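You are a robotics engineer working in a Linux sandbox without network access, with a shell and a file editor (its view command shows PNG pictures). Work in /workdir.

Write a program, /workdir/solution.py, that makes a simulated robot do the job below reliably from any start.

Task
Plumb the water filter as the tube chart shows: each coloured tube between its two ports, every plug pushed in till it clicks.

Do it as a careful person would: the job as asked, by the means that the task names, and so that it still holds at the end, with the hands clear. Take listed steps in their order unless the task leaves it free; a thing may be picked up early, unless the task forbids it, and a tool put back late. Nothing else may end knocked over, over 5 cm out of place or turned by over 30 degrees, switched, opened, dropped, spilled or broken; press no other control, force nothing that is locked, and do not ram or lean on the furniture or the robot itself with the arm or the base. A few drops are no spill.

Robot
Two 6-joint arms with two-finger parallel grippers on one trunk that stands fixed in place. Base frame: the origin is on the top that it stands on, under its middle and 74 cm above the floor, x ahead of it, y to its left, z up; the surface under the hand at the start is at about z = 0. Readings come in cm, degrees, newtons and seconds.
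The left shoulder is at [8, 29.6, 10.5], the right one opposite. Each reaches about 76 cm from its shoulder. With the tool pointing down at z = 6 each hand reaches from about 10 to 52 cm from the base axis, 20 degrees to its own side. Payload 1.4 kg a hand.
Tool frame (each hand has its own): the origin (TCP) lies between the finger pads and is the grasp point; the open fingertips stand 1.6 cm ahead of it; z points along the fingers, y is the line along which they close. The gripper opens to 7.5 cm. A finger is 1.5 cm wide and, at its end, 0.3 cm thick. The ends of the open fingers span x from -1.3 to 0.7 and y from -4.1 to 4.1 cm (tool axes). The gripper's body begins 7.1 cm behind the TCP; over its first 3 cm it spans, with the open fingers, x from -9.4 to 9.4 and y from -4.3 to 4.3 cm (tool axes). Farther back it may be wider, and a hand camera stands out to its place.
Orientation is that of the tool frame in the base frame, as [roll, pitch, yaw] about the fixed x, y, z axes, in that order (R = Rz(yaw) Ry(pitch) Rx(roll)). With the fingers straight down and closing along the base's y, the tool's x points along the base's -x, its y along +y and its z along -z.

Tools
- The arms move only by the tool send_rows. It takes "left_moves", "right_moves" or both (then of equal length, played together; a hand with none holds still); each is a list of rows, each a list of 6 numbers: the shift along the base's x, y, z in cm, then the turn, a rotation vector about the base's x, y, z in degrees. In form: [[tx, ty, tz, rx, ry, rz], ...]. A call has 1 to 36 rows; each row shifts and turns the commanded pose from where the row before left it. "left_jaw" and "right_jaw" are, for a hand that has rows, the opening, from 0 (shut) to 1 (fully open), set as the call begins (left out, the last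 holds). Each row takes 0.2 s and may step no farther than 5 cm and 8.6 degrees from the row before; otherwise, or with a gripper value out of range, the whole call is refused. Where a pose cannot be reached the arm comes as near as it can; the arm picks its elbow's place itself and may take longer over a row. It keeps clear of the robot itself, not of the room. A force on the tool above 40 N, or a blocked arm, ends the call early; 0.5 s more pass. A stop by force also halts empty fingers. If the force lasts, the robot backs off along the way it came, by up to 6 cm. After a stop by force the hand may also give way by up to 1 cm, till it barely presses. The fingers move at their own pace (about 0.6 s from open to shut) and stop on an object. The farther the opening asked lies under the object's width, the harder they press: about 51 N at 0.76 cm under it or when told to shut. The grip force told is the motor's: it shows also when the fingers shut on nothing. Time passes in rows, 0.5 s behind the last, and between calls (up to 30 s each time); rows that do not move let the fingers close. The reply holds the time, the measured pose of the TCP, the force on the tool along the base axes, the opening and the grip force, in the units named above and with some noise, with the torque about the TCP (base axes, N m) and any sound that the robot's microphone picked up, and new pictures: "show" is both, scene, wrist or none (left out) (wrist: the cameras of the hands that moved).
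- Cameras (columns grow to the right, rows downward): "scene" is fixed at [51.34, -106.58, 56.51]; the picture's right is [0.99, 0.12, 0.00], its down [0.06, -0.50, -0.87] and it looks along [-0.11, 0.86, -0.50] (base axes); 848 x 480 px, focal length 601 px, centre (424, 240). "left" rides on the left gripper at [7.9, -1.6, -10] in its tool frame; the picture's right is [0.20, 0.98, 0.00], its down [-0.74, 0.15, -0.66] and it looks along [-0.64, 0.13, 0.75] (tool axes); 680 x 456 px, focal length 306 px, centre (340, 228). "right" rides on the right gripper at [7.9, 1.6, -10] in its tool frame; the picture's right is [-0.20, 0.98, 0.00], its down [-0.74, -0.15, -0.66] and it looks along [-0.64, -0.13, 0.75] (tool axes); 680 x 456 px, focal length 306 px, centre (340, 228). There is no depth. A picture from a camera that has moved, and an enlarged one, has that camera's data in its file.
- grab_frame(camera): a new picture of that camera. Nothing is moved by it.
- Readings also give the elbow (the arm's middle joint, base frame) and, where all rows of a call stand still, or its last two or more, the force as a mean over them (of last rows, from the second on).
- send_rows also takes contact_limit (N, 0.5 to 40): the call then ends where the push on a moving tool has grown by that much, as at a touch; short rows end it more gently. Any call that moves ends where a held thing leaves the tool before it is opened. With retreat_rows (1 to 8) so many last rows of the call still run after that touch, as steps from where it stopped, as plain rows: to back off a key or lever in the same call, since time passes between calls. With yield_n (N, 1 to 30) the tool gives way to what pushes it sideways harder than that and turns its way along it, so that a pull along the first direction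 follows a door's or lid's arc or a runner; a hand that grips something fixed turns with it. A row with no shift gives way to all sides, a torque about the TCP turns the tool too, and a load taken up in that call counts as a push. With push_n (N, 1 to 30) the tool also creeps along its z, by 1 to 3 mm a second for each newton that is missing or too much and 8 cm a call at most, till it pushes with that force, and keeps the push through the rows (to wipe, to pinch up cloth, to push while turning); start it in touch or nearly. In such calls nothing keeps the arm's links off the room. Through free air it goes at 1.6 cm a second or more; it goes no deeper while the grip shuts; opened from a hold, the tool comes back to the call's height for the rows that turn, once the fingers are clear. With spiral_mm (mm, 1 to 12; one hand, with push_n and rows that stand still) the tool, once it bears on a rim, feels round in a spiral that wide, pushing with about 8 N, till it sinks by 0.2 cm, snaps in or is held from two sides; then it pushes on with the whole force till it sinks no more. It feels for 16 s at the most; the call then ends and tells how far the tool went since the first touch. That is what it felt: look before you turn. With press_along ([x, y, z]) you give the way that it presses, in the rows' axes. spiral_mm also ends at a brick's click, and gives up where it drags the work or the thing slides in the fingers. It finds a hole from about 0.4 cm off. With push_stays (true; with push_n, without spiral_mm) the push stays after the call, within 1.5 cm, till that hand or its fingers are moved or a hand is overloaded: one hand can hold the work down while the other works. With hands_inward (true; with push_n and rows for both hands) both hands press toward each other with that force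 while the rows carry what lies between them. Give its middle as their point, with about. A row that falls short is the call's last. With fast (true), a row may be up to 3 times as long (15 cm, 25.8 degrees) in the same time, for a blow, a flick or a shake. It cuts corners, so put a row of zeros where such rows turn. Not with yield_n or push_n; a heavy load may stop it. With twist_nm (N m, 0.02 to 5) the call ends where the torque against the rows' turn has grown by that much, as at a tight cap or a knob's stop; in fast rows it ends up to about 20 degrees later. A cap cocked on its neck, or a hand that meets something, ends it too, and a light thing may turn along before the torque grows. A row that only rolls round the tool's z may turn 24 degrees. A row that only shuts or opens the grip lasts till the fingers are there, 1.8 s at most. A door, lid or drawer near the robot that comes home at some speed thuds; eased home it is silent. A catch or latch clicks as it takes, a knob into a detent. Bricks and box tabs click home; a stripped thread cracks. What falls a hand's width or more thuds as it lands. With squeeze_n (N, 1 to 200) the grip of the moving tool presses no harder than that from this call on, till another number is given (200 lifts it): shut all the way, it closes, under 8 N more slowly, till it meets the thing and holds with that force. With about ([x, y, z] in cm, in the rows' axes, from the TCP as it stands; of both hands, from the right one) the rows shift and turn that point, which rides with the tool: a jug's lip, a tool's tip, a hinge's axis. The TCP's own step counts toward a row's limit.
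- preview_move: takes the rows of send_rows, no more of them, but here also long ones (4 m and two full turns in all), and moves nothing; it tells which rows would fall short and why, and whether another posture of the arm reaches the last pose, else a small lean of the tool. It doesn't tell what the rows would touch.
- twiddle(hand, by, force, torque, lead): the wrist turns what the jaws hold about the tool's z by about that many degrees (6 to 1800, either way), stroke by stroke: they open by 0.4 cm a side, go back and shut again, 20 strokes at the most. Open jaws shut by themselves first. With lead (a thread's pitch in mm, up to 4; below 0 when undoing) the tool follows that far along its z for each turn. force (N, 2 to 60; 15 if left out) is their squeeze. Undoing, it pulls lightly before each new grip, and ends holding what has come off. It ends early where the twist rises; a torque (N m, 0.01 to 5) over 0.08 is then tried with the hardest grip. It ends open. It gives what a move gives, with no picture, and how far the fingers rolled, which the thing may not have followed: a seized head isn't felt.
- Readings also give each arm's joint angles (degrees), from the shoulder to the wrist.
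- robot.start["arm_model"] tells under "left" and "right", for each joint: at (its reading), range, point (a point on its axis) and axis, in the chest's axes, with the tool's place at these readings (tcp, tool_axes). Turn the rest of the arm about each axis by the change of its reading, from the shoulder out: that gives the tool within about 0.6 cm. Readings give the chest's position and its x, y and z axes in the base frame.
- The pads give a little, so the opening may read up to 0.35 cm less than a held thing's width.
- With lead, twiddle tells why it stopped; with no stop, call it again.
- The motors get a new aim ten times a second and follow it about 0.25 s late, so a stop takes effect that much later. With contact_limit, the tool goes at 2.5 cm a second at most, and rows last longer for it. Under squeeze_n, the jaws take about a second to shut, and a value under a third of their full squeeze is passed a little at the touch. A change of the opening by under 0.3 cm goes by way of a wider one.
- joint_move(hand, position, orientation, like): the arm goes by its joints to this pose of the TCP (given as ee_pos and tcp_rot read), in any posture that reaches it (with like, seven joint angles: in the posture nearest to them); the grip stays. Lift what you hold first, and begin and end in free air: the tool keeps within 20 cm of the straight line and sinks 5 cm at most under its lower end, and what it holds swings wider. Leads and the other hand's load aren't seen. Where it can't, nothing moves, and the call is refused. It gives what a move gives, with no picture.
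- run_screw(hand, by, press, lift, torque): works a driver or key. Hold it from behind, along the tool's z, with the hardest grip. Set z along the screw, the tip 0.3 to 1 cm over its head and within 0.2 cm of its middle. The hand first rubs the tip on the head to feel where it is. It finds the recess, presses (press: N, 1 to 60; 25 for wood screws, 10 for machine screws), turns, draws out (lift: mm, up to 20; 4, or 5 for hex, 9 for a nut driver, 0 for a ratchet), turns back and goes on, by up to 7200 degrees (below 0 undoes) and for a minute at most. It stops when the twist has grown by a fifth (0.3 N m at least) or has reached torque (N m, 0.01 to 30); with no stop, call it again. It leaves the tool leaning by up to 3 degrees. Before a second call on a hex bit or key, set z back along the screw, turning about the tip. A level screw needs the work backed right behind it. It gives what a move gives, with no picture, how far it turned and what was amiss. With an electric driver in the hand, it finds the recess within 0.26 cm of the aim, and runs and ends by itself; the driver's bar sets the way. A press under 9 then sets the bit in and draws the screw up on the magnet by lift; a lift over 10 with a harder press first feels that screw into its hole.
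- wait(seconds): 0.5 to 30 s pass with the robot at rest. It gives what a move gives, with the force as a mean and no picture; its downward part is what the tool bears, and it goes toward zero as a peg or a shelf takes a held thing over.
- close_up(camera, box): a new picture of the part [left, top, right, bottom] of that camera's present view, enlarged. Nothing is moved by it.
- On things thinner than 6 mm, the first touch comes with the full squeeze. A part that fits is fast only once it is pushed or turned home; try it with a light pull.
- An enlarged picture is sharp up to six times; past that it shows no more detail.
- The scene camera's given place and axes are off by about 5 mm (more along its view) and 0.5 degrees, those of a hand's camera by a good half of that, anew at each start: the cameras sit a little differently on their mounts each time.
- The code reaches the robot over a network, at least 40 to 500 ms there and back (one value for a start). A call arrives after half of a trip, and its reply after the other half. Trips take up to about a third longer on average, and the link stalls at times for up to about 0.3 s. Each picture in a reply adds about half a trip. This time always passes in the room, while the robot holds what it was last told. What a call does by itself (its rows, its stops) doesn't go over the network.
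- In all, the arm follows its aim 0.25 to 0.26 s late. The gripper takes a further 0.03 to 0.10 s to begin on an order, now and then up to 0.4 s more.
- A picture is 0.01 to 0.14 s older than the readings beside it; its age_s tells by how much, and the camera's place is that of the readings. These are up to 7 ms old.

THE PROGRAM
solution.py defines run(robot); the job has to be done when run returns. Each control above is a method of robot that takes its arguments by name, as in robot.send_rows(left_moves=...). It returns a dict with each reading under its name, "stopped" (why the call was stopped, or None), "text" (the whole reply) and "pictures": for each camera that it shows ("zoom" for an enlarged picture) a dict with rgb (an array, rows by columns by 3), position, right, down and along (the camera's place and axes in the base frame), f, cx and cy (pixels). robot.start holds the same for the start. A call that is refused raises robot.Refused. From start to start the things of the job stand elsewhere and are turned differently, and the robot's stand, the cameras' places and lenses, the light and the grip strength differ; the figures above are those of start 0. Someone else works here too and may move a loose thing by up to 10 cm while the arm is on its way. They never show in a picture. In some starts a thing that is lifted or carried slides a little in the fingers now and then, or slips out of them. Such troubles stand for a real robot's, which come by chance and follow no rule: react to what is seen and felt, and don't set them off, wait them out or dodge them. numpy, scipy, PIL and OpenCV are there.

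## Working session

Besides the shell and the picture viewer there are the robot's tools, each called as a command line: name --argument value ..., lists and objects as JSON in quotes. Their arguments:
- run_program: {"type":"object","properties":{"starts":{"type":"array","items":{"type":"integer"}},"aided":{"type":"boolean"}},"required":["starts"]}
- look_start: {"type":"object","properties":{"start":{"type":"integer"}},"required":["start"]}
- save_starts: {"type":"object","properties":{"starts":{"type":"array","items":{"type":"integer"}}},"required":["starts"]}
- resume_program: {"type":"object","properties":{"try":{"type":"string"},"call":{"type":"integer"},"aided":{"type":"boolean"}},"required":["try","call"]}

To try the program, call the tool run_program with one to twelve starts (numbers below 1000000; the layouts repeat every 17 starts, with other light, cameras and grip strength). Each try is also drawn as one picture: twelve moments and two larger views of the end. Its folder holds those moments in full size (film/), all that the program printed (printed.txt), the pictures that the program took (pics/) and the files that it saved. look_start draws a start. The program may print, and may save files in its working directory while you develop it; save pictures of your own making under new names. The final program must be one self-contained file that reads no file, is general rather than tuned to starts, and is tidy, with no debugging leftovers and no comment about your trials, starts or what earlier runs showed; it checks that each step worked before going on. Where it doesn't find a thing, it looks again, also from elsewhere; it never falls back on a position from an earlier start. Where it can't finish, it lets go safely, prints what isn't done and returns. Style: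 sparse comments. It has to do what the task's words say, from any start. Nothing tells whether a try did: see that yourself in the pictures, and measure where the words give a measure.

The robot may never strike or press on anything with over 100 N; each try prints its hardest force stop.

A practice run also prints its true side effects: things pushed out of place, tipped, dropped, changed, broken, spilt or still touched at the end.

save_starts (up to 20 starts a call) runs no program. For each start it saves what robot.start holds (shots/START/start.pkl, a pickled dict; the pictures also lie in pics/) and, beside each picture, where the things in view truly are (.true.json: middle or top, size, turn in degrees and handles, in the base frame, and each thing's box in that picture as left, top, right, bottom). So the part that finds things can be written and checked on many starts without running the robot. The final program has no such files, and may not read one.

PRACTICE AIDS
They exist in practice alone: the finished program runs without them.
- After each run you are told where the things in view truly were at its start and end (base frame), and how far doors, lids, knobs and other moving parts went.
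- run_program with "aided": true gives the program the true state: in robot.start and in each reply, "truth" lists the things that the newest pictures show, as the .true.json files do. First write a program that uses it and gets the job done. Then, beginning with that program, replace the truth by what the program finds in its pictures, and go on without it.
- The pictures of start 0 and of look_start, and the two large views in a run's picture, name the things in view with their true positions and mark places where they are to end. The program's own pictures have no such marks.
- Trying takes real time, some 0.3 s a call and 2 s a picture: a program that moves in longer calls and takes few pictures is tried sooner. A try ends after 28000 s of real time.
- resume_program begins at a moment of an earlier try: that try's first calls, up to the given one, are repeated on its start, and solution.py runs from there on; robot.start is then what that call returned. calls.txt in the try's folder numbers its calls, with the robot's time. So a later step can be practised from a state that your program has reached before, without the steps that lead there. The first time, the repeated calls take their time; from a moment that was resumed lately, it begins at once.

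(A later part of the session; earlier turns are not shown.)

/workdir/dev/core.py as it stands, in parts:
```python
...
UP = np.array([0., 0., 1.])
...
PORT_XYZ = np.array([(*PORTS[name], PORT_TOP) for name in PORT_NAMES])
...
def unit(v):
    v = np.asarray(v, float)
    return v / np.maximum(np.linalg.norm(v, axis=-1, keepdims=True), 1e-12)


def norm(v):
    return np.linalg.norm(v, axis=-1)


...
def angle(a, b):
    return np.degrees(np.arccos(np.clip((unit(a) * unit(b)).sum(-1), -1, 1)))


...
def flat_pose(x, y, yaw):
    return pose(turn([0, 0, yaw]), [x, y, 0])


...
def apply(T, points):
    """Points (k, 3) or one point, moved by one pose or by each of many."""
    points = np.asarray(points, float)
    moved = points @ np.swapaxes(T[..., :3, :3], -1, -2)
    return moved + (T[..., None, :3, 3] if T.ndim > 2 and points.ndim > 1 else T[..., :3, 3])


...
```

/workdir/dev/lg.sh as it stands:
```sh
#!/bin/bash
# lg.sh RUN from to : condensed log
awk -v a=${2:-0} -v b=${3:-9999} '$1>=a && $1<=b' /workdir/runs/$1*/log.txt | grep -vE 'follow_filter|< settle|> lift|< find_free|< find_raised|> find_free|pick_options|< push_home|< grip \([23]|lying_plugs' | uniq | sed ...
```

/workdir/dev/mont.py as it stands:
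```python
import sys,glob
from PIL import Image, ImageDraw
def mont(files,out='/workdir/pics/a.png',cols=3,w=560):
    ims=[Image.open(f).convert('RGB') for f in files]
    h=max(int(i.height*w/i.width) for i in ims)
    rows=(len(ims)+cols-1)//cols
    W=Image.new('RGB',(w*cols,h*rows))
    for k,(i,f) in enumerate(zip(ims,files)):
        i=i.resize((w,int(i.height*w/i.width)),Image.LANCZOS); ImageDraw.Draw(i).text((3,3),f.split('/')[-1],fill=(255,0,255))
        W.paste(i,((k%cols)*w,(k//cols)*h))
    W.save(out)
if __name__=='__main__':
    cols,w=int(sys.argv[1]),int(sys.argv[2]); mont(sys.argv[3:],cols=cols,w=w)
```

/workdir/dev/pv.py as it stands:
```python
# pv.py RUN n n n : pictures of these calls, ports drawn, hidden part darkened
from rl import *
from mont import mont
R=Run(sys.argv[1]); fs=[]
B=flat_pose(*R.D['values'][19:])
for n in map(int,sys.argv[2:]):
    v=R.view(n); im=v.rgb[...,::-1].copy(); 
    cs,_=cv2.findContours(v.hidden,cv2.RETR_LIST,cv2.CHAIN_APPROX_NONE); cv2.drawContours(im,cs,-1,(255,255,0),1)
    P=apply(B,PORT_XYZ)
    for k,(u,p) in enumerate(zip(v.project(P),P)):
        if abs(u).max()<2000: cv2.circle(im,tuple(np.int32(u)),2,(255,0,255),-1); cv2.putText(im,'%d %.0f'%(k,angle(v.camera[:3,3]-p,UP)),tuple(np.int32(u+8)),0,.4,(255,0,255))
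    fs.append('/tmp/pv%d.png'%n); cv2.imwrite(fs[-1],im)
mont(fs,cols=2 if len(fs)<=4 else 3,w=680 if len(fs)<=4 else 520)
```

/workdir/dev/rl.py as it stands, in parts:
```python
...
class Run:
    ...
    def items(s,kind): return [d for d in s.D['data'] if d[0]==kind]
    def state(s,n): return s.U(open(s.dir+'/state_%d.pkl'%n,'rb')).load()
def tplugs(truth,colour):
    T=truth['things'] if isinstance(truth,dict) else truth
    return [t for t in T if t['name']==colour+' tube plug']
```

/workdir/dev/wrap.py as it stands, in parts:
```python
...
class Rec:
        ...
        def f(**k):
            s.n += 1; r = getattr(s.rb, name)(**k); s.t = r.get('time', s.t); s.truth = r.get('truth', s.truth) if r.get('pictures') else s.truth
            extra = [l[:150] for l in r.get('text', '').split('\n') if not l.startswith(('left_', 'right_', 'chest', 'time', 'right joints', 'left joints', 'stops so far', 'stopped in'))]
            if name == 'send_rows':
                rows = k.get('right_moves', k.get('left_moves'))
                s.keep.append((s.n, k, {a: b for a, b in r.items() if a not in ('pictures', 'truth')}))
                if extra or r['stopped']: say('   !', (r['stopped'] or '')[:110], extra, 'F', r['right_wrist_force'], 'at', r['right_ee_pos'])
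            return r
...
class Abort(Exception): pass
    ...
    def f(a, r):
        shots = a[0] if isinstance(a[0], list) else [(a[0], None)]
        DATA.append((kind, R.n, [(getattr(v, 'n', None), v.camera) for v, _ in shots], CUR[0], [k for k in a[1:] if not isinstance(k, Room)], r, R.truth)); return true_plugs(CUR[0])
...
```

```bash
cd /workdir/dev; W=200 ./lg.sh 026_start22 97 262
```

```text
 97 272 == step orange [] cpu 76 real 546
 98 274 < travel ([70.36 16.74 86.66 76.99 90.4 -19.29]) 
 99 274 > take (orange ([21.37 -6.96 0.75] [0.33 0.94 0. ] 1.02) -41.00 0.00 0.00 (([15.06 -5.09 0.75] [0.25 0.97 0. ] 1.00)))
 100 279 < travel ([46.85 -32.51 150.04 10.39 70.03 -12.35] 2.60) 
 101 279 confirm ([21.15 -7.02 0.75] [0.33 0.94 0. ] [0.7]) | [23.4, -5.9, 0.8] y-59 t90 [17.1, -4.0, 0.8] y-74 t90
 105 285 < grip (0) = 1.29 
 107 295 < travel ([-16.72 -11.52 127.35 69.78 48.34 77.8 ]) 
 107 295 > seat (orange 1 0.00 (3.50 3.90))
 108 295 < sight_hole (orange 1) = [26.22 -17.07 6.1 ] off [-0.16 -0.12 -0. ] 
 109 295 < held_plug = (([-0.38 -0.08 1.42] [-0.66 0.01 0.75]) 1.61) from [-0.37 -0. 1.43] th -41.0 -> -41.6 [28.5, -20.1, 12.3] y-93 t2 [32.3, -19.5, 10.1] y-92 t12 
 113 304 < depth = 0.96 f -0.14 s -0.11 F [1.65, 2.76, 3.89] w 1.29 
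 114 306 ! ['heard: snap'] F [1.1, 2.4, 19.0] at [28.3, -17.89, 9.08]
 114 306 < depth = 2.05 f -0.37 s -0.09 F [1.51, 1.53, 19.33] w 1.29 
 115 308 < depth = 1.34 f 0.09 s -0.12 F [-0.1, -0.55, -5.64] w 1.29 
 118 313 == step orange [(1)] cpu 80 real 638
 118 313 > find_raised (orange [[30.67 -17.33 8.5 ]] 7)
 119 316 < travel ([-26.59 -6.58 129.28 65.23 38.46 68.36]) 
 121 319 < travel ([-2.13 -44.36 140.63 58.1 70.05 66.55]) 
 122 319 < raised_plugs = (([30.47 -17.01 8.24] [-0.24 -0.47 -0.85] 0.71)) [28.6, -16.3, 6.9] y-93 t0 [32.6, -16.7, 8.2] y-94 t5 
 122 319 second_grasp (1.09 -45.00 340.00 350.00)
 122 319 > take_hanging (orange ([30.47 -17.01 8.24] [-0.24 -0.47 -0.85] 0.71) -45.00 340.00)
 123 327 < travel ([1.44 -0.04 108.62 74.21 71.63 104.85] 3.00) 
 124 327 confirm ([30.11 -17.14 8.41] [-0.24 -0.47 -0.85] [0.41]) | [28.6, -16.3, 6.9] y-93 t0 [32.6, -16.7, 8.2] y-94 t5
 126 332 < grip (0) = 1.37 
 127 336 > seat (orange 10 350.00 (1.50 3.00))
 132 340 < sight_hole (orange 10) = [42.56 -25.58 6.1 ] off [-0.14 -0.16 0. ] 
 133 340 < held_plug = (([-0.6 0.17 0.81] [-0.82 -0.03 0.58]) 0.66) from [-0.35 0. 1.5 ] th -44.9 -> -54.8 [28.6, -16.3, 6.9] y-94 t1 [42.3, -27.0, 10.3] y-100 t29 
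 133 340 x seat its plug sits badly in the fingers
 133 340 > let_go (orange)
 133 340 > hang_back (orange)
 137 351 == step orange [(1)] cpu 85 real 730
 137 351 > find_raised (orange [[30.68 -17.02 8.5 ]] 7)
 138 353 < travel ([-18.35 -7.01 119.63 55.49 55.55 97.85]) 
 140 357 < travel ([-15.04 -26.08 134.52 66.66 56.15 55.77]) 
 141 357 < raised_plugs = (([31.31 -14.64 6.31] [-0.2 -0.28 -0.94] 0.50)) [28.5, -16.3, 6.9] y-94 t1 [33.2, -13.8, 4.7] y-91 t18 
 142 368 < travel ([47. 28.09 68.3 78.57 110.63 53.38]) 
 143 368 < raised_plugs = (([31.09 -14.45 5.09] [-0.24 0.17 -0.96] 0.72)) [28.5, -16.3, 6.9] y-94 t1 [33.2, -13.8, 4.7] y-91 t18 
 143 368 second_grasp (-1.66 -15.00 40.00 220.00)
 143 368 > take_hanging (orange ([31.09 -14.45 5.09] [-0.24 0.17 -0.96] 0.72) -15.00 40.00)
 144 378 < travel ([49.71 29.59 70.46 85. 82.92 -54.11] 3.00) 
 145 378 confirm ([31.1 -14.46 5.08] [-0.24 0.17 -0.96] [0.19]) | [28.5, -16.3, 6.9] y-94 t1 [33.2, -13.8, 4.7] y-91 t18
 149 387 < grip (0) = 1.29 
 150 391 > seat (orange 10 220.00 (1.50 3.00))
 151 391 < sight_hole (orange 10) = [42.77 -25.75 6.1 ] off [0.07 -0.33 -0. ] 
 152 391 < held_plug = (([0.05 -0.08 1.25] [-0.26 -0.01 0.97]) 0.44) from [-0.08 -0. 1.31] th -14.8 -> -15.1 [28.6, -16.3, 6.9] y-94 t1 [42.2, -21.5, 8.2] y-95 t30 
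 157 401 < depth = 0.85 f 0.01 s 0.39 F [-6.81, 9.2, 1.61] w 1.28 
 160 406 < depth = 1.43 f -0.18 s 0.82 F [-3.14, 10.16, 16.93] w 1.28 
 161 408 < depth = 0.09 f 1.03 s -1.13 F [-11.34, 11.1, -3.95] w 1.28 
 168 416 < sight_hole (orange 10) = [43.59 -26.56 6.1 ] off [0. 0. 0.] 
 169 416 < held_plug = (([0.22 -0.18 1.29] [-0.34 -0.04 0.94]) 0.55) from [-0.08 -0. 1.31] th -14.8 -> -19.9 [30.0, -16.4, 6.9] y-97 t2 [44.7, -23.5, 9.7] y-96 t25 
 174 426 < depth = 0.86 f 0.16 s 0.38 F [-7.59, 8.56, -0.06] w 1.28 
 177 432 < depth = 1.49 f 0.02 s 0.85 F [-3.34, 10.2, 17.92] w 1.28 
 178 434 < depth = 0.46 f 0.63 s 0.40 F [-11.58, 10.98, -2.73] w 1.28 
 179 436 < depth = -0.67 f 1.53 s -1.74 F [-10.35, 10.17, -5.92] w 1.28 
 186 444 < sight_hole (orange 10) = [43.59 -26.56 6.1 ] off [0. 0. 0.] 
 187 444 < held_plug = (([0.03 -0.32 1.53] [-0.26 -0.02 0.97]) 0.59) from [-0.08 -0. 1.31] th -14.8 -> -14.8 [31.6, -16.7, 6.9] y-100 t2 [45.5, -24.6, 9.8] y-99 t25 
 192 453 < depth = 0.53 f 0.12 s 0.09 F [-1.93, 4.71, 2.34] w 1.28 
 196 460 < depth = 0.55 f 0.20 s 0.09 F [-2.04, 4.68, 2.39] w 1.28 
 199 466 < depth = 0.41 f -0.05 s 0.18 F [-3.09, 3.98, 2.06] w 1.28 
 203 473 < depth = 0.64 f 0.10 s -0.03 F [-2.3, 4.34, 3.11] w 1.28 
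 207 480 < depth = 0.55 f -0.07 s 0.06 F [-0.46, 4.62, 2.91] w 1.28 
 209 485 < depth = 0.34 f -0.21 s 0.23 F [-1.35, 4.65, 4.08] w 1.28 
 213 492 < depth = 0.73 f 0.05 s -0.09 F [-2.11, 3.69, 3.34] w 1.28 
 216 497 < depth = 4.76 f -1.91 s -1.09 F [4.45, 3.9, 11.59] w 1.29 
 217 500 < depth = 1.17 f 0.23 s -0.90 F [-3.45, 4.89, -6.25] w 1.3 
 219 503 x seat its plug did not go in
 219 503 > let_go (orange)
 219 503 > hang_back (orange)
 221 508 ! stopped in row 4 (right hand): limit F [-1.1, -2.7, -0.5] at [34.06, -16.57, 12.87]
 221 508 x hang_back the hand was stopped
 223 512 > inspect ()
 224 516 < travel ([45.73 -12.04 93.54 79.88 110.48 -50.72]) 
 226 519 < travel ([31.38 -25.4 112.41 81.13 126.09 -57.34]) 
 227 519 == step orange [(1)] cpu 104 real 1314
 227 519 > find_raised (orange [[29.85 -16.73 8.5 ]] 7)
 228 524 < travel ([43.65 -22.91 109.08 60.09 119.7 -27.9 ]) 
 230 529 < travel ([57.19 15.41 85.24 74.45 109.06 21.67]) 
 231 529 < raised_plugs = (([29.96 -19.8 5.11] [-0.34 -0.11 -0.93] 0.46) ([29.33 -19.47 9.08] [0.62 -0.78 0. ] 0.40)) [27.7, -16.0, 6.9] y-93 t1 [32.0, -19.1, 4.8] y-96 t18 
 232 540 < travel ([5.39 13.55 84.4 77.89 86.11 88.43]) 
 233 540 < raised_plugs = (([29.95 -19.82 5.15] [-0.34 -0.12 -0.93] 0.47) ([28.34 -21.53 10.11] [0.88 0.34 -0.33] 0.38)) [27.7, -16.0, 6.9] y-93 t1 [32.0, -19.1, 4.8] y-96 t18 
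 234 550 < travel ([-36.12 10.86 108.4 76.07 54.84 94.19]) 
 235 550 < raised_plugs = (([29.84 -19.88 5.34] [-0.32 -0.09 -0.94] 0.65)) [27.7, -16.0, 6.9] y-93 t1 [32.0, -19.1, 4.8] y-96 t18 
 235 550 second_grasp (1.71 -30.00 300.00 350.00)
 235 550 > take_hanging (orange ([29.84 -19.88 5.34] [-0.32 -0.09 -0.94] 0.65) -30.00 300.00)
 236 560 < travel ([-10.81 1.74 115.84 72.89 66.86 98.47] 3.00) 
 237 560 confirm ([29.76 -19.6 5.34] [-0.32 -0.09 -0.94] [0.58]) | [27.7, -16.0, 6.9] y-93 t1 [32.0, -19.1, 4.8] y-96 t18
 242 569 < grip (0) = 1.30 
 243 573 > seat (orange 10 350.00 (1.50 3.00))
 244 573 < sight_hole (orange 10) = [42.03 -24.71 6.1 ] off [-0.1 -0.04 0. ] 
 245 573 < held_plug = (([-0.2 -0.06 1.56] [-0.49 0.01 0.87]) 1.66) from [-0.13 0. 1.37] th -30.2 -> -29.6 [27.7, -16.0, 6.9] y-93 t2 [43.3, -26.6, 9.7] y-97 t1 
 250 582 < depth = 0.39 f -0.32 s 0.01 F [-0.87, 0.57, 8.95] w 1.3 
 253 588 < depth = 0.39 f -0.12 s 0.02 F [0.31, -0.72, 8.85] w 1.3 
 256 594 < depth = 1.04 f -0.16 s -0.19 F [0.9, 1.53, 4.34] w 1.29 
 257 596 ! ['heard: snap'] F [1.2, 0.3, 19.4] at [44.08, -25.56, 9.01]
 257 596 < depth = 2.12 f -0.39 s -0.20 F [1.41, 0.08, 19.25] w 1.29 
 258 598 < depth = 1.24 f 0.10 s -0.13 F [1.13, -0.99, -4.69] w 1.29 
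 261 603 == step yellow [] cpu 125 real 1491
 262 608 < travel ([-58.28 5.08 99.6 65.77 98.59 95.39]) 
```

```bash
cd /workdir/runs; grep -h "held_plug" 026_*/log.txt | sed -E 's/ +/ /g; s/\[ /[/g; s/\[[0-9.]+s\]//' | awk '{$2="";$3="";$4="";$5=""; print}' | sed -E 's/\[[-0-9., ]+\] y-?[0-9]+ t/t/g' | cut -c1-150
```

```text
56     (([-0.46 0.05 1.64] [-0.66 0.01 0.75]) 1.62) from [-0.13 0. 1.53] th -40.7 -> -41.6 t2 t11
81     (([0.03 0.03 1.35] [-0.48 0. 0.88]) 1.56) from [0.01 -0. 1.34] th -24.9 -> -28.5 t1 t4
133     (([-0.57 0.06 1.54] [-0.66 0.01 0.75]) 1.56) from [-0.08 0. 1.44] th -40.5 -> -41.4 t11 t1
252     (([-0.48 0.06 1.92] [-0.67 0.02 0.75]) 1.49) from [-0.09 0. 1.61] th -40.6 -> -41.8 t2 t12
42     (([-0.87 -0.03 1.96] [-0.67 -0.01 0.75]) 1.60) from [-0.18 0. 1.51] th -40.9 -> -41.8 t1 t11
64     (([0.34 -0.04 1.08] [-0.55 -0.02 0.83]) 1.44) from [-0.22 -0. 1.29] th -35.2 -> -33.4 t1 t2
117     (([-0.11 -0.01 1.21] [-0.66 0.01 0.75]) 1.52) from [-0.18 0. 1.54] th -40.9 -> -41.2 t1 t10
139     (([-0.25 -0.03 1.56] [-0.66 -0.01 0.75]) 1.69) from [-0.37 -0. 1.46] th -40.3 -> -41.2 t1 t1
189     (([-0.34 -0.01 1.49] [-0.65 0.01 0.76]) 1.47) from [-0.24 0. 1.57] th -40.5 -> -40.2 t1 t11
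272     (([-0.12 -0.05 1.89] [-0.19 -0.03 0.98]) 1.31) from [-0.29 -0. 1.32] th -25.7 -> -10.9 t12
312     (([-0.55 -0.01 1.75] [-0.66 0.02 0.75]) 1.45) from [-0.2 0. 1.53] th -41.0 -> -41.3 t2 t10
40     (([-0.33 -0.07 1.38] [-0.67 0.01 0.74]) 1.60) from [-0.34 0. 1.5 ] th -41.3 -> -41.9 t1 t11
61     (([0.12 -0.09 1.11] [-0.56 -0.02 0.83]) 1.35) from [-0.27 -0. 1.32] th -35.1 -> -34.2 t1 t1
109     (([-0.38 -0.08 1.42] [-0.66 0.01 0.75]) 1.61) from [-0.37 -0. 1.43] th -41.0 -> -41.6 t2 t12
133     (([-0.6 0.17 0.81] [-0.82 -0.03 0.58]) 0.66) from [-0.35 0. 1.5 ] th -44.9 -> -54.8 t1 t29
152     (([0.05 -0.08 1.25] [-0.26 -0.01 0.97]) 0.44) from [-0.08 -0. 1.31] th -14.8 -> -15.1 t1 t30
169     (([0.22 -0.18 1.29] [-0.34 -0.04 0.94]) 0.55) from [-0.08 -0. 1.31] th -14.8 -> -19.9 t2 t25
187     (([0.03 -0.32 1.53] [-0.26 -0.02 0.97]) 0.59) from [-0.08 -0. 1.31] th -14.8 -> -14.8 t2 t25
245     (([-0.2 -0.06 1.56] [-0.49 0.01 0.87]) 1.66) from [-0.13 0. 1.37] th -30.2 -> -29.6 t2 t1
287     (([-0.26 -0.06 1.29] [-0.66 0.01 0.75]) 1.51) from [-0.17 0. 1.49] th -40.8 -> -41.1 t11 t0
308     (([-0.5 -0.09 1.39] [-0.65 -0.01 0.76]) 1.54) from [-0.41 0. 1.46] th -40.2 -> -40.2 t1 t2
367     (([-0.12 -0.05 1.4 ] [-0.65 0.02 0.76]) 1.42) from [-0.03 -0. 1.48] th -40.4 -> -40.7 t11 t1
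416     (([-0.35 0.06 1.73] [-0.73 0.02 0.69]) 1.00) from [-0.41 0. 1.57] th -25.8 -> -46.8 t9 t1
435     (([-0.25 -0.1 2.47] [-0.53 -0.02 0.85]) 1.28) from [-0.35 0.06 1.73] th -46.8 -> -31.8 t14 t2
468     (([-0.32 -0.08 1.32] [-0.66 0. 0.75]) 1.35) from [-0.22 0. 1.55] th -41.1 -> -41.4 t12
492     (([-0.3 -0.07 1.5 ] [-0.6 0.02 0.8 ]) 1.47) from [-0.23 -0. 1.44] th -40.0 -> -37.0 t3
528     (([-0.25 -0.06 1.3 ] [-0.66 0.02 0.75]) 1.47) from [-0.25 -0. 1.57] th -40.8 -> -41.1 t1 t9
549     (([-0.52 -0.07 1.48] [-0.51 0.01 0.86]) 1.52) from [-0.38 0. 1.49] th -40.4 -> -30.8 t9
56     (([-0.21 -0.06 1.35] [-0.66 0.01 0.75]) 1.55) from [-0.3 0. 1.54] th -40.6 -> -41.5 t1 t10
92     (([-0.48 -0.08 1.72] [-0.62 0. 0.78]) 1.41) from [-0.35 0. 1.45] th -40.1 -> -38.6 t1 t2
114     (([-0.21 -0.07 1.46] [-0.66 0.02 0.75]) 1.41) from [0. -0. 1.64] th -40.7 -> -41.3 t1 t11
135     (([-0.79 -0.11 2.33] [-0.61 0. 0.79]) 1.48) from [-0.81 -0. 1.59] th -35.3 -> -37.7 t1 t3
186     (([-0.26 -0.09 1.35] [-0.66 0.01 0.75]) 1.50) from [-0.27 -0. 1.47] th -41.0 -> -41.3 t1 t11
323     (([-0.49 -0.1 1.72] [-0.65 0. 0.76]) 1.42) from [-0.27 0. 1.52] th -40.9 -> -40.6 t12 t1
387     (([-0.32 0. 1.96] [-0.64 0.02 0.77]) 0.96) from [-0.47 -0. 1.6 ] th -25.9 -> -40.0 t11 t2
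448     (([-0.24 -0.1 1.34] [-0.67 0. 0.75]) 1.19) from [-0.25 -0. 1.46] th -40.9 -> -41.8
471     (([-0.34 -0.1 1.72] [-0.64 -0.02 0.77]) 1.36) from [-0.34 0. 1.36] th -35.2 -> -40.0
515     (([-0.21 -0.07 1.11] [-0.71 0.01 0.7 ]) 1.36) from [-0.25 0. 1.47] th -40.7 -> -45.5 t10 t5
537     (([-0.49 -0.12 1.48] [-0.58 -0.01 0.81]) 1.37) from [-0.45 -0. 1.4 ] th -45.0 -> -35.4 t9 t0
64     (([0.05 0.05 1.65] [-0.46 -0.02 0.89]) 0.62) from [-0.1 0. 1.44] th -40.3 -> -27.7 t11 t0
104     (([-0.35 0.04 0.95] [-0.28 -0.01 0.96]) 1.33) from [-0.22 0. 1.3 ] th -20.4 -> -16.2 t3 t1
155     (([-0.41 0.05 1.48] [-0.66 0.01 0.75]) 1.66) from [-0.29 0. 1.44] th -40.9 -> -41.5 t11 t1
218     (([0.05 0.06 2.06] [-0.35 -0.04 0.93]) 1.23) from [-0.15 0. 1.38] th -20.7 -> -20.7 t5 t2
267     (([-0.19 0.05 1.46] [-0.66 0.01 0.75]) 1.45) from [-0.24 -0. 1.54] th -40.7 -> -41.3 t1 t11
364     (([-0.02 0.04 1.13] [-0.29 -0.01 0.96]) 1.34) from [-0.01 0. 1.23] th -14.9 -> -16.7 t1 t3
399     (([-0.58 0.06 1.67] [-0.67 0.02 0.74]) 1.46) from [-0.34 -0. 1.49] th -41.0 -> -41.9 t10 t2
55     (([-0.25 -0. 1.36] [-0.67 0.01 0.74]) 1.64) from [-0.28 -0. 1.47] th -40.8 -> -42.0 t2 t10
80     (([-0.23 -0. 1.24] [-0.62 0. 0.78]) 1.43) from [-0.34 0. 1.4 ] th -40.1 -> -38.6 t2 t2
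117     (([-0.13 -0. 1.32] [-0.67 0.01 0.74]) 1.56) from [-0.21 0. 1.52] th -40.8 -> -42.0 t11 t1
134     (([-0.19 -0. 1.44] [-0.66 0.01 0.75]) 1.51) from [-0.24 -0. 1.52] th -41.0 -> -41.3 t1 t12
206     (([-0.42 0.02 2.05] [-0.43 0.04 0.9 ]) 1.56) from [-0.42 -0. 1.62] th -25.7 -> -25.4 t1 t3
219     (([0.01 0.02 2.25] [-0.45 0.01 0.89]) 0.93) from [-0.42 0.02 2.05] th -25.4 -> -26.6 t3 t31
231     (([0.34 0.02 2.19] [-0.33 0.01 0.94]) 1.10) from [0.01 0.02 2.25] th -26.6 -> -19.1 t3 t30
276     (([-0.46 -0.01 1.6 ] [-0.66 0.01 0.75]) 1.51) from [-0.28 -0. 1.5 ] th -40.7 -> -41.3 t1 t11
315     (([-0.19 -0.04 2.26] [-0.6 -0.04 0.8 ]) 1.27) from [-0.36 -0. 1.71] th -30.3 -> -36.6 t1 t9
362     (([-0.15 -0.01 1.27] [-0.67 0.01 0.75]) 1.59) from [-0.24 0. 1.44] th -40.8 -> -41.7 t11 t1
396     (([-0.09 0.22 0.72] [-0.46 -0.01 0.89]) 0.45) from [-0.09 -0. 1.18] th -29.8 -> -27.1 t8 t1
```

```bash
cd /workdir/dev; cat > h5.py <<'E'
from rl import *
for name in sys.argv[1:]:
    R=Run(name)
    for d in R.items('raised_plugs'):
        kind,n,shots,c,args,r,truth=d
        if not args[2] or not r: continue
        tp=tplugs(truth,c); p=r[0]
        S=R.state(max(k for k in [int(f.split('_')[-1][:-4]) for f in glob.glob(R.dir+'/state_*.pkl')] if k<=n))
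        t=[t for t in S['tubes'] if t['colour']==c][0]; B=flat_pose(*S['cal']['values'][19:]); seat=apply(B,PORT_XYZ[t['seated'][0]])+1.15*UP
        if len(tp)<2: continue
        tp.sort(key=lambda t:abs(t['centre'][2]-6.9)+t['tilt']/10); off=np.array(tp[1]['centre'])-tp[0]['centre']; est=p[0]+.35*p[1]-(seat-.35*UP)
        away=unit(est*[1,1,0]); side=np.cross(UP,away)
        print(name[-7:],n,c[:3],len(shots),'m %.2f'%p[2],'z %.1f d %.1f'%(p[0][2],norm(est[:2])),'err',est-off,'tilt %.0f true %s'%(angle(p[1],-UP),tp[1]['tilt']),'out %.0f side %.0f'%tuple(np.degrees(np.arcsin([p[1]@away,p[1]@side]))))
E
python3 h5.py 026_start17 026_start19 026_start22 026_start23 026_start26 026_start30 024_start11 024_start2 024_start3 024_start5 2>&1 | cut -c1-140
```

```text
start17 70 red 2 m 0.59 z 5.6 d 5.0 err [-0.04  0.05 -0.06] tilt 16 true 10 out -10 side -12
start17 146 ora 2 m 0.73 z 5.2 d 4.2 err [-0.17 -0.01  0.11] tilt 15 true 11 out -14 side -3
start17 161 ora 2 m 0.70 z 5.1 d 4.1 err [-0.13 -0.2   0.11] tilt 17 true 11 out -17 side -2
start17 179 ora 2 m 0.73 z 5.2 d 4.2 err [-0.11 -0.06  0.11] tilt 16 true 11 out -15 side -4
start17 187 ora 2 m 0.71 z 5.1 d 4.3 err [-0.2  -0.03  0.11] tilt 14 true 11 out -12 side -8
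start17 205 ora 2 m 0.47 z 5.2 d 5.5 err [-0.54 -0.05  1.92] tilt 15 true 18 out -15 side 1
start17 207 ora 3 m 0.51 z 5.2 d 5.5 err [-0.51 -0.09  1.95] tilt 13 true 18 out -13 side -2
start17 220 ora 2 m 0.55 z 3.4 d 3.1 err [-0.19  0.12  0.43] tilt 32 true 30 out -28 side -15
start17 222 ora 3 m 0.60 z 3.5 d 3.0 err [-0.17  0.06  0.51] tilt 32 true 30 out -28 side -15
start17 265 yel 2 m 0.68 z 5.1 d 4.4 err [-0.23  0.16  0.16] tilt 12 true 11 out -11 side -2
start17 279 yel 2 m 0.69 z 4.7 d 4.5 err [-0.09  0.03 -0.  ] tilt 13 true 12 out -12 side -2
start17 298 yel 2 m 0.43 z 3.8 d 4.3 err [-0.18  2.35  1.26] tilt 78 true 44 out 28 side 59
start17 300 yel 3 m 0.50 z 3.0 d 1.9 err [-0.09 -0.21  0.3 ] tilt 43 true 44 out -22 side -35
start17 305 yel 2 m 0.45 z 3.0 d 1.8 err [-0.08 -0.34  0.23] tilt 40 true 44 out -23 side -31
start17 307 yel 3 m 0.50 z 2.2 d 3.3 err [-0.99  0.81 -0.57] tilt 29 true 44 out 19 side -20
start17 317 yel 2 m 0.47 z 3.2 d 2.0 err [-0.12 -0.17  0.41] tilt 44 true 44 out -22 side -36
start17 319 yel 3 m 0.46 z 3.1 d 1.9 err [-0.13 -0.21  0.35] tilt 44 true 44 out -22 side -36
start17 321 yel 4 m 0.46 z 3.1 d 2.0 err [-0.14 -0.19  0.36] tilt 44 true 44 out -21 side -37
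start17 326 yel 2 m 0.39 z 2.9 d 2.0 err [-0.1  -0.09  0.12] tilt 42 true 44 out -20 side -36
start17 328 yel 3 m 0.55 z 3.0 d 2.1 err [-0.15 -0.1   0.24] tilt 45 true 44 out -19 side -39
start19 56 red 2 m 0.67 z 8.1 d 4.3 err [-0.07  0.08 -0.42] tilt 3 true 5 out -3 side -1
start19 131 ora 2 m 0.76 z 8.6 d 4.1 err [ 0.   -0.03  0.07] tilt 2 true 5 out -1 side 2
start19 203 yel 2 m 0.62 z 5.1 d 5.0 err [0.02 0.02 0.05] tilt 14 true 10 out -10 side -9
start19 215 yel 2 m 0.63 z 5.2 d 3.5 err [ 0.03 -0.04 -0.08] tilt 32 true 17 out -22 side -22
start19 229 yel 2 m 0.69 z 5.0 d 4.9 err [-0.09 -0.   -0.09] tilt 12 true 10 out -11 side -6
start19 244 yel 2 m 0.65 z 5.0 d 4.9 err [ 0.05 -0.11  0.03] tilt 10 true 9 out -7 side -7
start19 262 yel 2 m 0.68 z 5.1 d 4.6 err [-0.02 -0.14  0.29] tilt 24 true 11 out -23 side -5
start22 53 red 2 m 0.63 z 8.3 d 4.1 err [-0.21 -0.08 -0.33] tilt 7 true 9 out -7 side 0
start22 122 ora 2 m 0.71 z 8.2 d 4.0 err [-0.    0.18 -0.25] tilt 32 true 5 out -12 side -29
start22 141 ora 2 m 0.50 z 6.3 d 5.3 err [ 0.16 -0.29  1.29] tilt 20 true 18 out -17 side -10
start22 143 ora 3 m 0.72 z 5.1 d 5.3 err [-0.08  0.06  0.05] tilt 17 true 18 out -7 side 15
start22 231 ora 2 m 0.46 z 5.1 d 5.3 err [-0.   -0.02 -0.01] tilt 21 true 18 out -12 side -17
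start22 233 ora 3 m 0.47 z 5.1 d 5.3 err [-0.01 -0.04  0.02] tilt 21 true 18 out -12 side -17
start22 235 ora 4 m 0.65 z 5.3 d 5.3 err [-0.12 -0.08  0.21] tilt 19 true 18 out -12 side -15
start22 300 yel 2 m 0.78 z 8.4 d 4.0 err [-0.15  0.13 -0.01] tilt 6 true 7 out -6 side 1
start22 392 gre 2 m 0.72 z 4.9 d 4.8 err [-0.15  0.34 -0.09] tilt 14 true 10 out -13 side -5
start22 407 gre 2 m 0.64 z 5.0 d 4.4 err [-0.17  0.12  0.18] tilt 14 true 12 out -11 side -9
start22 542 blu 2 m 0.62 z 6.3 d 4.1 err [0.12 0.14 0.14] tilt 14 true 10 out -11 side -7
start23 70 red 2 m 0.61 z 6.4 d 4.9 err [-0.21  0.06  1.02] tilt 32 true 9 out 30 side -11
start23 82 red 2 m 0.52 z 5.6 d 4.9 err [0.09 0.18 0.2 ] tilt 12 true 7 out -8 side -9
start23 84 red 3 m 0.69 z 5.9 d 4.9 err [0.04 0.13 0.44] tilt 10 true 7 out -6 side -8
start23 127 ora 2 m 0.73 z 5.2 d 4.8 err [-0.05 -0.01  0.27] tilt 9 true 9 out -9 side -1
start23 203 yel 2 m 0.66 z 5.0 d 4.2 err [0.03 0.11 0.07] tilt 17 true 12 out -17 side -1
start23 218 yel 2 m 0.69 z 5.1 d 4.1 err [ 0.07 -0.05  0.08] tilt 11 true 11 out -10 side -3
start23 237 yel 2 m 0.65 z 4.3 d 3.8 err [ 0.15  0.13 -0.1 ] tilt 18 true 13 out -18 side -4
start23 252 yel 2 m 0.65 z 4.5 d 3.9 err [0.07 0.02 0.11] tilt 14 true 12 out -13 side -5
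start23 271 yel 2 m 0.64 z 4.6 d 4.0 err [-0.01  0.04  0.22] tilt 14 true 13 out -13 side -6
start23 285 yel 2 m 0.70 z 4.6 d 4.3 err [-0.11  0.04  0.37] tilt 20 true 13 out -20 side -2
start23 336 gre 2 m 0.55 z 4.5 d 3.9 err [ 0.12  0.08 -0.31] tilt 13 true 12 out -12 side 2
start23 338 gre 3 m 0.81 z 4.8 d 3.7 err [ 0.23 -0.08 -0.01] tilt 12 true 12 out -12 side 0
start23 353 gre 2 m 0.61 z 4.2 d 3.7 err [0.06 0.12 0.25] tilt 15 true 15 out -15 side 1
start23 373 gre 2 m 0.55 z 4.4 d 4.0 err [-0.33  0.17  0.62] tilt 18 true 16 out -18 side 0
start23 375 gre 3 m 0.63 z 3.9 d 3.8 err [-0.12  0.1   0.12] tilt 18 true 16 out -18 side -1
start23 528 blu 2 m 0.85 z 6.1 d 4.3 err [ 0.18 -0.09 -0.16] tilt 17 true 9 out -15 side -9
start23 563 yel 2 m 0.56 z 4.4 d 4.5 err [-0.16  0.15  0.22] tilt 8 true 13 out -8 side -3
start23 565 yel 3 m 0.57 z 4.3 d 4.3 err [0.01 0.14 0.12] tilt 13 true 13 out -12 side -4
start23 576 yel 2 m 0.52 z 4.3 d 4.3 err [-0.03  0.16  0.24] tilt 12 true 14 out -11 side -3
start23 578 yel 3 m 0.53 z 4.3 d 4.4 err [-0.04  0.14  0.3 ] tilt 12 true 14 out -11 side -3
start23 591 yel 2 m 0.46 z 4.4 d 4.4 err [-0.19  0.07  0.12] tilt 7 true 13 out -7 side -2
start23 593 yel 3 m 0.53 z 4.4 d 4.3 err [-0.03  0.05  0.15] tilt 12 true 13 out -12 side -2
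start26 81 red 2 m 0.74 z 5.7 d 3.7 err [-0.05 -0.1   0.2 ] tilt 11 true 10 out -11 side -2
start26 92 red 2 m 0.42 z 5.2 d 3.6 err [-0.36 -0.17 -0.05] tilt 26 true 12 out 26 side 3
start26 94 red 3 m 0.63 z 5.4 d 3.9 err [ 0.02 -0.1   0.04] tilt 13 true 11 out -13 side -1
start26 172 ora 2 m 0.70 z 5.7 d 4.4 err [-0.1  -0.05  0.05] tilt 18 true 11 out -18 side -3
start26 183 ora 2 m 0.66 z 4.8 d 4.3 err [ 0.04 -0.1  -0.14] tilt 13 true 11 out -12 side -3
start26 198 ora 2 m 0.51 z 4.4 d 4.2 err [ 0.16  0.19 -0.56] tilt 16 true 11 out -14 side -7
start26 200 ora 3 m 0.51 z 4.4 d 4.2 err [ 0.16  0.18 -0.49] tilt 15 true 11 out -14 side -6
start26 209 ora 2 m 0.65 z 5.4 d 4.3 err [-0.02  0.04  0.51] tilt 30 true 11 out -25 side -16
start26 281 yel 2 m 0.64 z 5.0 d 4.3 err [-0.12 -0.06  0.01] tilt 17 true 11 out -17 side 1
start26 294 yel 2 m 0.69 z 5.1 d 4.3 err [-0.02 -0.06  0.17] tilt 13 true 11 out -12 side -4
start26 313 yel 2 m 0.59 z 4.5 d 4.9 err [-0.03  0.01 -0.07] tilt 13 true 11 out -12 side -5
start26 318 yel 2 m 0.57 z 4.6 d 4.9 err [-0.09  0.06  0.01] tilt 11 true 11 out -11 side -4
start26 320 yel 3 m 0.54 z 4.6 d 4.9 err [-0.04  0.06  0.07] tilt 9 true 11 out -8 side -3
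start26 339 yel 2 m 0.67 z 4.7 d 4.9 err [-0.09 -0.04  0.38] tilt 15 true 11 out -15 side -2
start26 354 yel 2 m 0.63 z 4.3 d 4.9 err [-0.03  0.03 -0.05] tilt 16 true 12 out -15 side -5
start26 417 gre 2 m 0.78 z 4.9 d 4.5 err [-0.2   0.05  0.06] tilt 15 true 12 out -14 side 4
start26 425 gre 2 m 0.66 z 4.8 d 4.4 err [-0.11 -0.   -0.01] tilt 16 true 12 out -16 side 3
start30 69 red 2 m 0.46 z 5.5 d 4.8 err [-0.23  0.06  0.12] tilt 27 true 9 out -26 side -6
start30 71 red 3 m 0.61 z 5.4 d 4.5 err [ 0.11  0.07 -0.02] tilt 8 true 9 out -5 side -6
start30 147 ora 2 m 0.69 z 5.3 d 4.6 err [-0.15  0.08  0.23] tilt 7 true 9 out -7 side -0
start30 162 ora 2 m 0.66 z 5.3 d 4.4 err [-0.13  0.06  0.29] tilt 23 true 9 out -22 side -2
start30 171 ora 2 m 0.58 z 5.2 d 4.5 err [-0.02  0.11  0.15] tilt 15 true 9 out -15 side -2
start30 176 ora 2 m 0.59 z 4.9 d 4.3 err [-0.19  0.07 -0.15] tilt 13 true 9 out -13 side -0
start30 185 ora 2 m 0.63 z 5.2 d 4.5 err [-0.02  0.1   0.12] tilt 16 true 9 out -16 side -2
start30 195 ora 2 m 0.48 z 5.5 d 4.7 err [ 0.16 -0.02  0.44] tilt 15 true 9 out -15 side -4
start30 197 ora 3 m 0.60 z 5.3 d 4.7 err [0.21 0.04 0.28] tilt 13 true 9 out -12 side -3
start30 290 yel 2 m 0.73 z 4.9 d 4.1 err [ 0.08 -0.08 -0.12] tilt 16 true 11 out -15 side 1
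start30 305 yel 2 m 0.66 z 4.7 d 4.6 err [ 0.13 -0.14  0.04] tilt 11 true 11 out -11 side -3
start30 376 gre 2 m 0.60 z 5.0 d 4.1 err [ 0.06 -0.17  0.02] tilt 16 true 12 out -16 side 2
start30 388 gre 2 m 0.80 z 5.0 d 4.3 err [-0.08  0.1   0.06] tilt 13 true 11 out -13 side -2
start30 427 gre 2 m 0.66 z 4.6 d 4.2 err [ 0.19  0.05 -0.32] tilt 18 true 12 out -16 side -7
start30 442 gre 2 m 0.72 z 4.5 d 4.3 err [ 0.02 -0.14 -0.1 ] tilt 15 true 12 out -15 side 3
start11 54 blu 2 m 0.74 z 6.2 d 4.4 err [-0.2  -0.01  0.07] tilt 14 true 9 out -14 side 1
_start2 73 bla 2 m 0.58 z 4.1 d 4.1 err [ 0.16  0.09 -0.77] tilt 12 true 11 out -6 side -10
_start2 118 bla 2 m 0.62 z 4.7 d 4.4 err [ 0.15  0.05 -0.01] tilt 18 true 15 out -16 side 9
_start2 194 blu 2 m 0.68 z 6.1 d 4.0 err [ 0.12  0.12 -0.13] tilt 15 true 9 out -15 side -3
_start5 57 gre 2 m 0.43 z 5.2 d 4.8 err [-0.03 -0.18  0.47] tilt 19 true 11 out -16 side -9
_start5 59 gre 3 m 0.70 z 5.2 d 4.7 err [-0.11 -0.19  0.41] tilt 10 true 11 out -10 side 1
_start5 70 gre 2 m 0.55 z 5.0 d 4.1 err [-0.25  0.23  0.13] tilt 4 true 11 out -4 side 1
_start5 72 gre 3 m 0.54 z 4.9 d 4.2 err [-0.17  0.19  0.07] tilt 12 true 11 out -11 side -3
_start5 89 gre 2 m 0.43 z 4.7 d 4.1 err [-0.25  0.19  0.2 ] tilt 90 true 11 out -54 side -36
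_start5 91 gre 3 m 0.54 z 5.0 d 4.2 err [-0.17  0.19  0.15] tilt 12 true 11 out -11 side -5
_start5 152 blu 2 m 0.76 z 6.5 d 4.1 err [0.21 0.12 0.25] tilt 8 true 10 out -8 side 1
```

```bash
cd /workdir/dev; W=190 ./lg.sh 026_start30 197 236; echo; W=190 ./lg.sh 026_start19 296 330; echo;  W=190 ./lg.sh 026_start23 375 400
```

```text
 197 506 < raised_plugs = (([33.39 -10.75 5.32] [-0.21 -0.04 -0.98] 0.60) ([29.43 -8.29 9.67] [-0.16 -0.03 -0.99] 0.45)) [26.6, -10.8, 6.9] y-84 t1 [31.1, -10.9, 4.7] y-85 t9 
 197 506 second_grasp (0.20 -25.00 280.00 320.00)
 197 506 > take_hanging (orange ([33.39 -10.75 5.32] [-0.21 -0.04 -0.98] 0.60) -25.00 280.00)
 198 519 < travel ([5.45 12.85 103.43 79.76 66.54 93.03] 3.00) 
 199 519 confirm ([33.17 -10.74 5.37] [-0.21 -0.04 -0.98] [0.51]) | [26.6, -10.8, 6.9] y-84 t1 [31.1, -10.9, 4.7] y-85 t9
 203 527 < grip (0) = 1.31 
 204 531 > seat (orange 10 320.00 (1.50 3.00))
 205 531 < sight_hole (orange 10) = [45.66 -3.43 6.1 ] off [0.11 0.11 0. ] 
 206 531 < held_plug = (([-0.42 0.02 2.05] [-0.43 0.04 0.9 ]) 1.56) from [-0.42 -0. 1.62] th -25.7 -> -25.4 [26.7, -10.8, 6.9] y-84 t1 [41.7, -7.1, 8.0] y-82 t3 
 211 542 < depth = 1.47 f -0.54 s 0.24 F [-1.19, 0.01, 4.85] w 1.3 
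 214 548 < depth = 2.36 f -0.73 s 0.03 F [-2.42, -1.02, 28.88] w 1.3 
 215 550 < depth = -0.71 f 1.22 s 0.75 F [-0.06, -0.19, -0.6] w 1.3 
 218 554 < sight_hole (orange 10) = [45.71 -3.64 6.1 ] off [0.16 -0.1 0. ] 
 219 554 < held_plug = (([0.01 0.02 2.25] [-0.45 0.01 0.89]) 0.93) from [-0.42 0.02 2.05] th -25.4 -> -26.6 [26.7, -10.8, 6.9] y-84 t3 [43.6, -6.9, 9.3] y-86 t31 
 223 563 < depth = 3.02 f -1.43 s 0.41 F [0.42, 0.27, 1.95] w 1.3 
 226 569 < depth = 5.60 f -3.02 s 0.69 F [-3.05, 0.66, 21.88] w 1.3 
 227 571 < depth = -0.46 f 1.27 s 0.75 F [-1.14, -0.26, -0.85] w 1.3 
 230 575 < sight_hole (orange 10) = [45.71 -3.65 6.1 ] off [0.17 -0.11 0. ] 
 231 575 < held_plug = (([0.34 0.02 2.19] [-0.33 0.01 0.94]) 1.10) from [0.01 0.02 2.25] th -26.6 -> -19.1 [26.7, -10.8, 6.9] y-84 t3 [43.5, -7.8, 9.6] y-86 t30 
 236 585 < depth = 3.05 f -1.59 s 0.19 F [1.48, -0.2, 1.74] w 1.3 

 296 757 < travel ([-60.89 5.16 94.97 81.81 97.54 107.59]) 
 300 765 == step green [] cpu 146 real 1620
 301 767 < travel ([-54.89 6.01 99.71 78.35 100.86 95.54]) 
 302 767 > take (green ([22.41 -55.42 0.75] [0.98 0.19 0. ] 0.88) -41.00 0.00 0.00 (([21.74 -51.15 0.75] [0.99 0.11 0. ] 0.86)))
 303 776 < travel ([-78.12 5.07 118.03 56.08 44.02 -90.34] 3.40) 
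 304 776 confirm ([22.44 -55.42 0.75] [0.98 0.19 0. ] [0.52]) | [22.9, -55.7, 0.8] y-84 t90 [22.3, -51.5, 0.8] y100 t90
 308 782 < grip (0) = 1.31 
 310 793 < travel ([-57.94 -15.6 132.18 84.09 56.35 57.01]) 
 310 793 > seat (green 3 330.00 (3.50 3.90))
 311 793 < sight_hole (green 3) = [25.1 -28.22 6.1 ] off [0. 0.1 0. ] 
 312 793 < held_plug = (([-0.55 -0.01 1.75] [-0.66 0.02 0.75]) 1.45) from [-0.2 0. 1.53] th -41.0 -> -41.3 [23.0, -32.7, 11.8] y-121 t2 [26.6, -34.6, 9.6] y-121 t10 
 312 793 x seat its plug is too far askew in the fingers
 312 793 > let_go (green)

 375 957 < raised_plugs = (([53.23 -13.13 3.85] [0.3 -0.08 -0.95] 0.63)) [51.5, -12.8, 3.4] y-105 t16 [55.0, -13.8, 6.9] y-101 t1 
 375 957 second_grasp (0.93 -25.00 60.00 300.00)
 375 957 > take_hanging (green ([53.23 -13.13 3.85] [0.3 -0.08 -0.95] 0.63) -25.00 60.00)
 376 967 < travel ([3.87 44.85 47.41 80.55 69.41 74.5 ] 3.00) 
 377 967 confirm ([53.45 -13.06 3.9 ] [0.3 -0.08 -0.95] [0.57]) | [51.5, -12.8, 3.4] y-105 t16 [55.0, -13.8, 6.9] y-101 t1
 382 979 < grip (0) = 1.28 
 383 984 > seat (green 3 300.00 (1.50 3.00))
 386 987 < sight_hole (green 3) = [39.58 -21.39 6.1 ] off [0.02 -0.04 -0. ] 
 387 987 < held_plug = (([-0.32 0. 1.96] [-0.64 0.02 0.77]) 0.96) from [-0.47 -0. 1.6 ] th -25.9 -> -40.0 [37.9, -24.3, 8.2] y-137 t11 [55.0, -13.8, 6.9] y-101 t2 
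 391 996 < depth = 0.19 f -0.22 s -0.01 F [-0.38, 0.89, 9.8] w 1.28 
 395 1004 < depth = 0.17 f 0.01 s 0.11 F [0.39, -0.15, 9.19] w 1.28 
 398 1011 < depth = 0.16 f -0.08 s -0.20 F [0.23, -0.37, 9.08] w 1.28 
```

```bash
cd /workdir/dev; W=190 ./lg.sh 026_start30 236 262; echo; W=190 ./lg.sh 026_start23 398 425; echo; W=190 ./lg.sh 026_start22 408 454; python3 pv.py 026_start30 206 219 231 205
```

```text
 236 585 < depth = 3.05 f -1.59 s 0.19 F [1.48, -0.2, 1.74] w 1.3 
 239 591 < depth = 5.65 f -3.14 s 0.69 F [-1.1, 0.26, 20.96] w 1.3 
 240 593 < depth = -0.98 f 1.11 s 0.65 F [-0.34, -0.17, -0.63] w 1.3 
 242 596 x seat its plug did not go in
 242 596 > let_go (orange)
 242 596 > hang_back (orange)
 246 606 > inspect ()
 247 609 < travel ([6.1 -1.56 95.68 62.8 65.46 98.02]) 
 249 612 < travel ([1.25 -6.06 98.16 62.19 77.34 82.28]) 
 250 612 == step yellow [] cpu 127 real 1367
 251 616 < travel ([-16.78 6.17 102.01 67.53 97.96 77.33]) 
 252 616 < first_ports = {1:(1.56 2 320.00) -1:(1.34 9 310.00)} 
 252 616 > take (yellow ([39.94 -36.41 0.75] [-0.99 0.13 0. ] 0.94) 95.00 0.00 0.00 (([39.23 -41.6 0.75] [-0.99 0.14 0. ] 0.91)))
 253 627 < travel ([-10.37 22. 91.1 67.02 90.07 -4.59] 3.40) 
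 254 627 confirm ([40.12 -36.27 0.75] [-0.99 0.14 0. ] [0.92]) | [36.9, -41.6, 0.8] y87 t90 [37.7, -36.4, 0.8] y-102 t90
 259 636 < grip (0) = 1.32 
 260 638 > lay_down (yellow [32.2 -28.25 2.08])
 261 643 < travel ([3.04 -20.69 120.73 68.65 102.67 110.36]) 

 398 1011 < depth = 0.16 f -0.08 s -0.20 F [0.23, -0.37, 9.08] w 1.28 
 402 1019 < depth = 0.86 f -0.53 s 0.25 F [0.17, 1.32, 6.46] w 1.28 
 403 1021 ! ['heard: snap'] F [0.1, 1.8, 20.8] at [37.87, -22.24, 9.13]
 403 1021 < depth = 1.63 f -0.61 s 0.15 F [-0.84, 2.57, 21.58] w 1.28 
 404 1023 < depth = 1.26 f -0.29 s 0.28 F [0.38, 2.36, -5.39] w 1.28 
 407 1029 == step black [] cpu 174 real 2312
 408 1034 < travel ([-8.85 40.94 77.48 28.83 63.82 96.22]) 
 409 1034 < first_ports = {1:(1.07 4 290.00)} 
 409 1034 > take (black ([69.76 -24.32 0.75] [-0.46 0.89 0. ] 0.68) 130.00 -30.00 0.00 (([74.33 -21.98 0.75] [-0.48 0.88 0. ] 0.73)))
 410 1041 < travel ([9.65 55.08 47.64 41.3 118.23 70.31] 2.60) 
 411 1041 confirm ([69.96 -24.38 0.83] [-0.48 0.88 -0.02] [0.5]) from ([69.76 -24.32 0.75] [-0.46 0.89 0. ]) 
 416 1050 < grip (0) = 1.28 
 417 1052 > lay_down (black [27.7 -28.81 2.04])
 418 1059 < travel ([21.77 -23.34 122.88 70.61 126.09 64.42]) 
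 422 1067 == step black [] cpu 179 real 2382
 423 1071 < travel ([6.33 -28.06 131.47 67.01 98.66 99.45]) 
 424 1071 > take (black ([34.42 -26.72 0.75] [-0.36 0.93 0. ] 0.69) -85.00 0.00 0.00 (([27.88 -29.84 0.75] [-0.56 0.83 0. ] 0.63)))
 425 1082 < travel ([12.28 3.83 113.55 68.25 83.28 -101. ] 3.40) 

 408 994 < travel ([-42.66 7.53 103.44 60.58 58.44 71.98] 3.00) 
 409 994 confirm ([38.59 -35.98 5.02] [0.24 -0.06 -0.97] [0.59]) | [41.0, -35.4, 4.5] y-132 t12 [43.5, -38.8, 6.9] y-132 t1
 413 1003 < grip (0) = 1.29 
 414 1007 > seat (green 3 330.00 (1.50 3.00))
 415 1007 < sight_hole (green 3) = [24.69 -30.56 6.1 ] off [-0.07 0.14 0. ] 
 416 1007 < held_plug = (([-0.35 0.06 1.73] [-0.73 0.02 0.69]) 1.00) from [-0.41 0. 1.57] th -25.8 -> -46.8 [26.1, -32.4, 8.0] y-158 t9 [43.5, -38.8, 6.9] y-132 t1 
 420 1016 < depth = 0.46 f 0.14 s 0.19 F [1.59, 1.62, 7.23] w 1.29 
 422 1020 < depth = 0.42 f -0.02 s 0.24 F [1.22, 1.89, 6.92] w 1.29 
 425 1026 < depth = 1.07 f -0.19 s -0.50 F [1.38, 1.72, 4.84] w 1.29 
 428 1032 < depth = 1.71 f -0.26 s -0.26 F [0.54, -0.61, 29.78] w 1.29 
 429 1034 < depth = -0.36 f 0.83 s 0.43 F [0.35, -1.3, -0.12] w 1.29 
 434 1039 < sight_hole (green 3) = [24.75 -30.49 6.1 ] off [-0.01 0.21 0. ] 
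 435 1039 < held_plug = (([-0.25 -0.1 2.47] [-0.53 -0.02 0.85]) 1.28) from [-0.35 0.06 1.73] th -46.8 -> -31.8 [26.4, -32.9, 9.2] y-159 t14 [43.5, -38.8, 6.9] y-132 t2 
 439 1048 < depth = 0.97 f -0.29 s 0.03 F [2.1, 0.94, 3.68] w 1.29 
 440 1050 ! ['heard: snap'] F [0.2, -0.7, 18.9] at [26.17, -33.29, 9.69]
 440 1050 < depth = 2.11 f -0.59 s 0.23 F [0.73, -0.22, 18.49] w 1.29 
 441 1052 < depth = 1.35 f 0.01 s -0.30 F [0.42, -0.97, -4.21] w 1.29 
 444 1057 == step black [] cpu 245 real 2525
 445 1061 < travel ([-56.42 14.06 105.31 30.24 62.49 69.89]) 
 446 1061 < first_ports = {1:(2.42 4 330.00) -1:(2.69 7 320.00)} 
 446 1061 > take (black ([40.71 -58.17 0.75] [-0.14 0.99 0. ] 0.78) 105.00 0.00 0.00 (([45.9 -57.49 0.75] [-0.16 0.99 0. ] 0.71)))
 447 1070 < travel ([-38.66 37.53 65.37 60.84 99.04 44.98] 3.40) 
 448 1070 confirm ([40.72 -58.37 0.75] [-0.15 0.99 0. ] [0.64]) | [42.9, -57.2, 0.8] y12 t90
 451 1076 < grip (0) = 1.31 
 452 1078 > lay_down (black [24.29 -52.49 1.94])
 453 1082 < travel ([-50.14 6.26 92.01 82.19 103.32 113.66]) 
```

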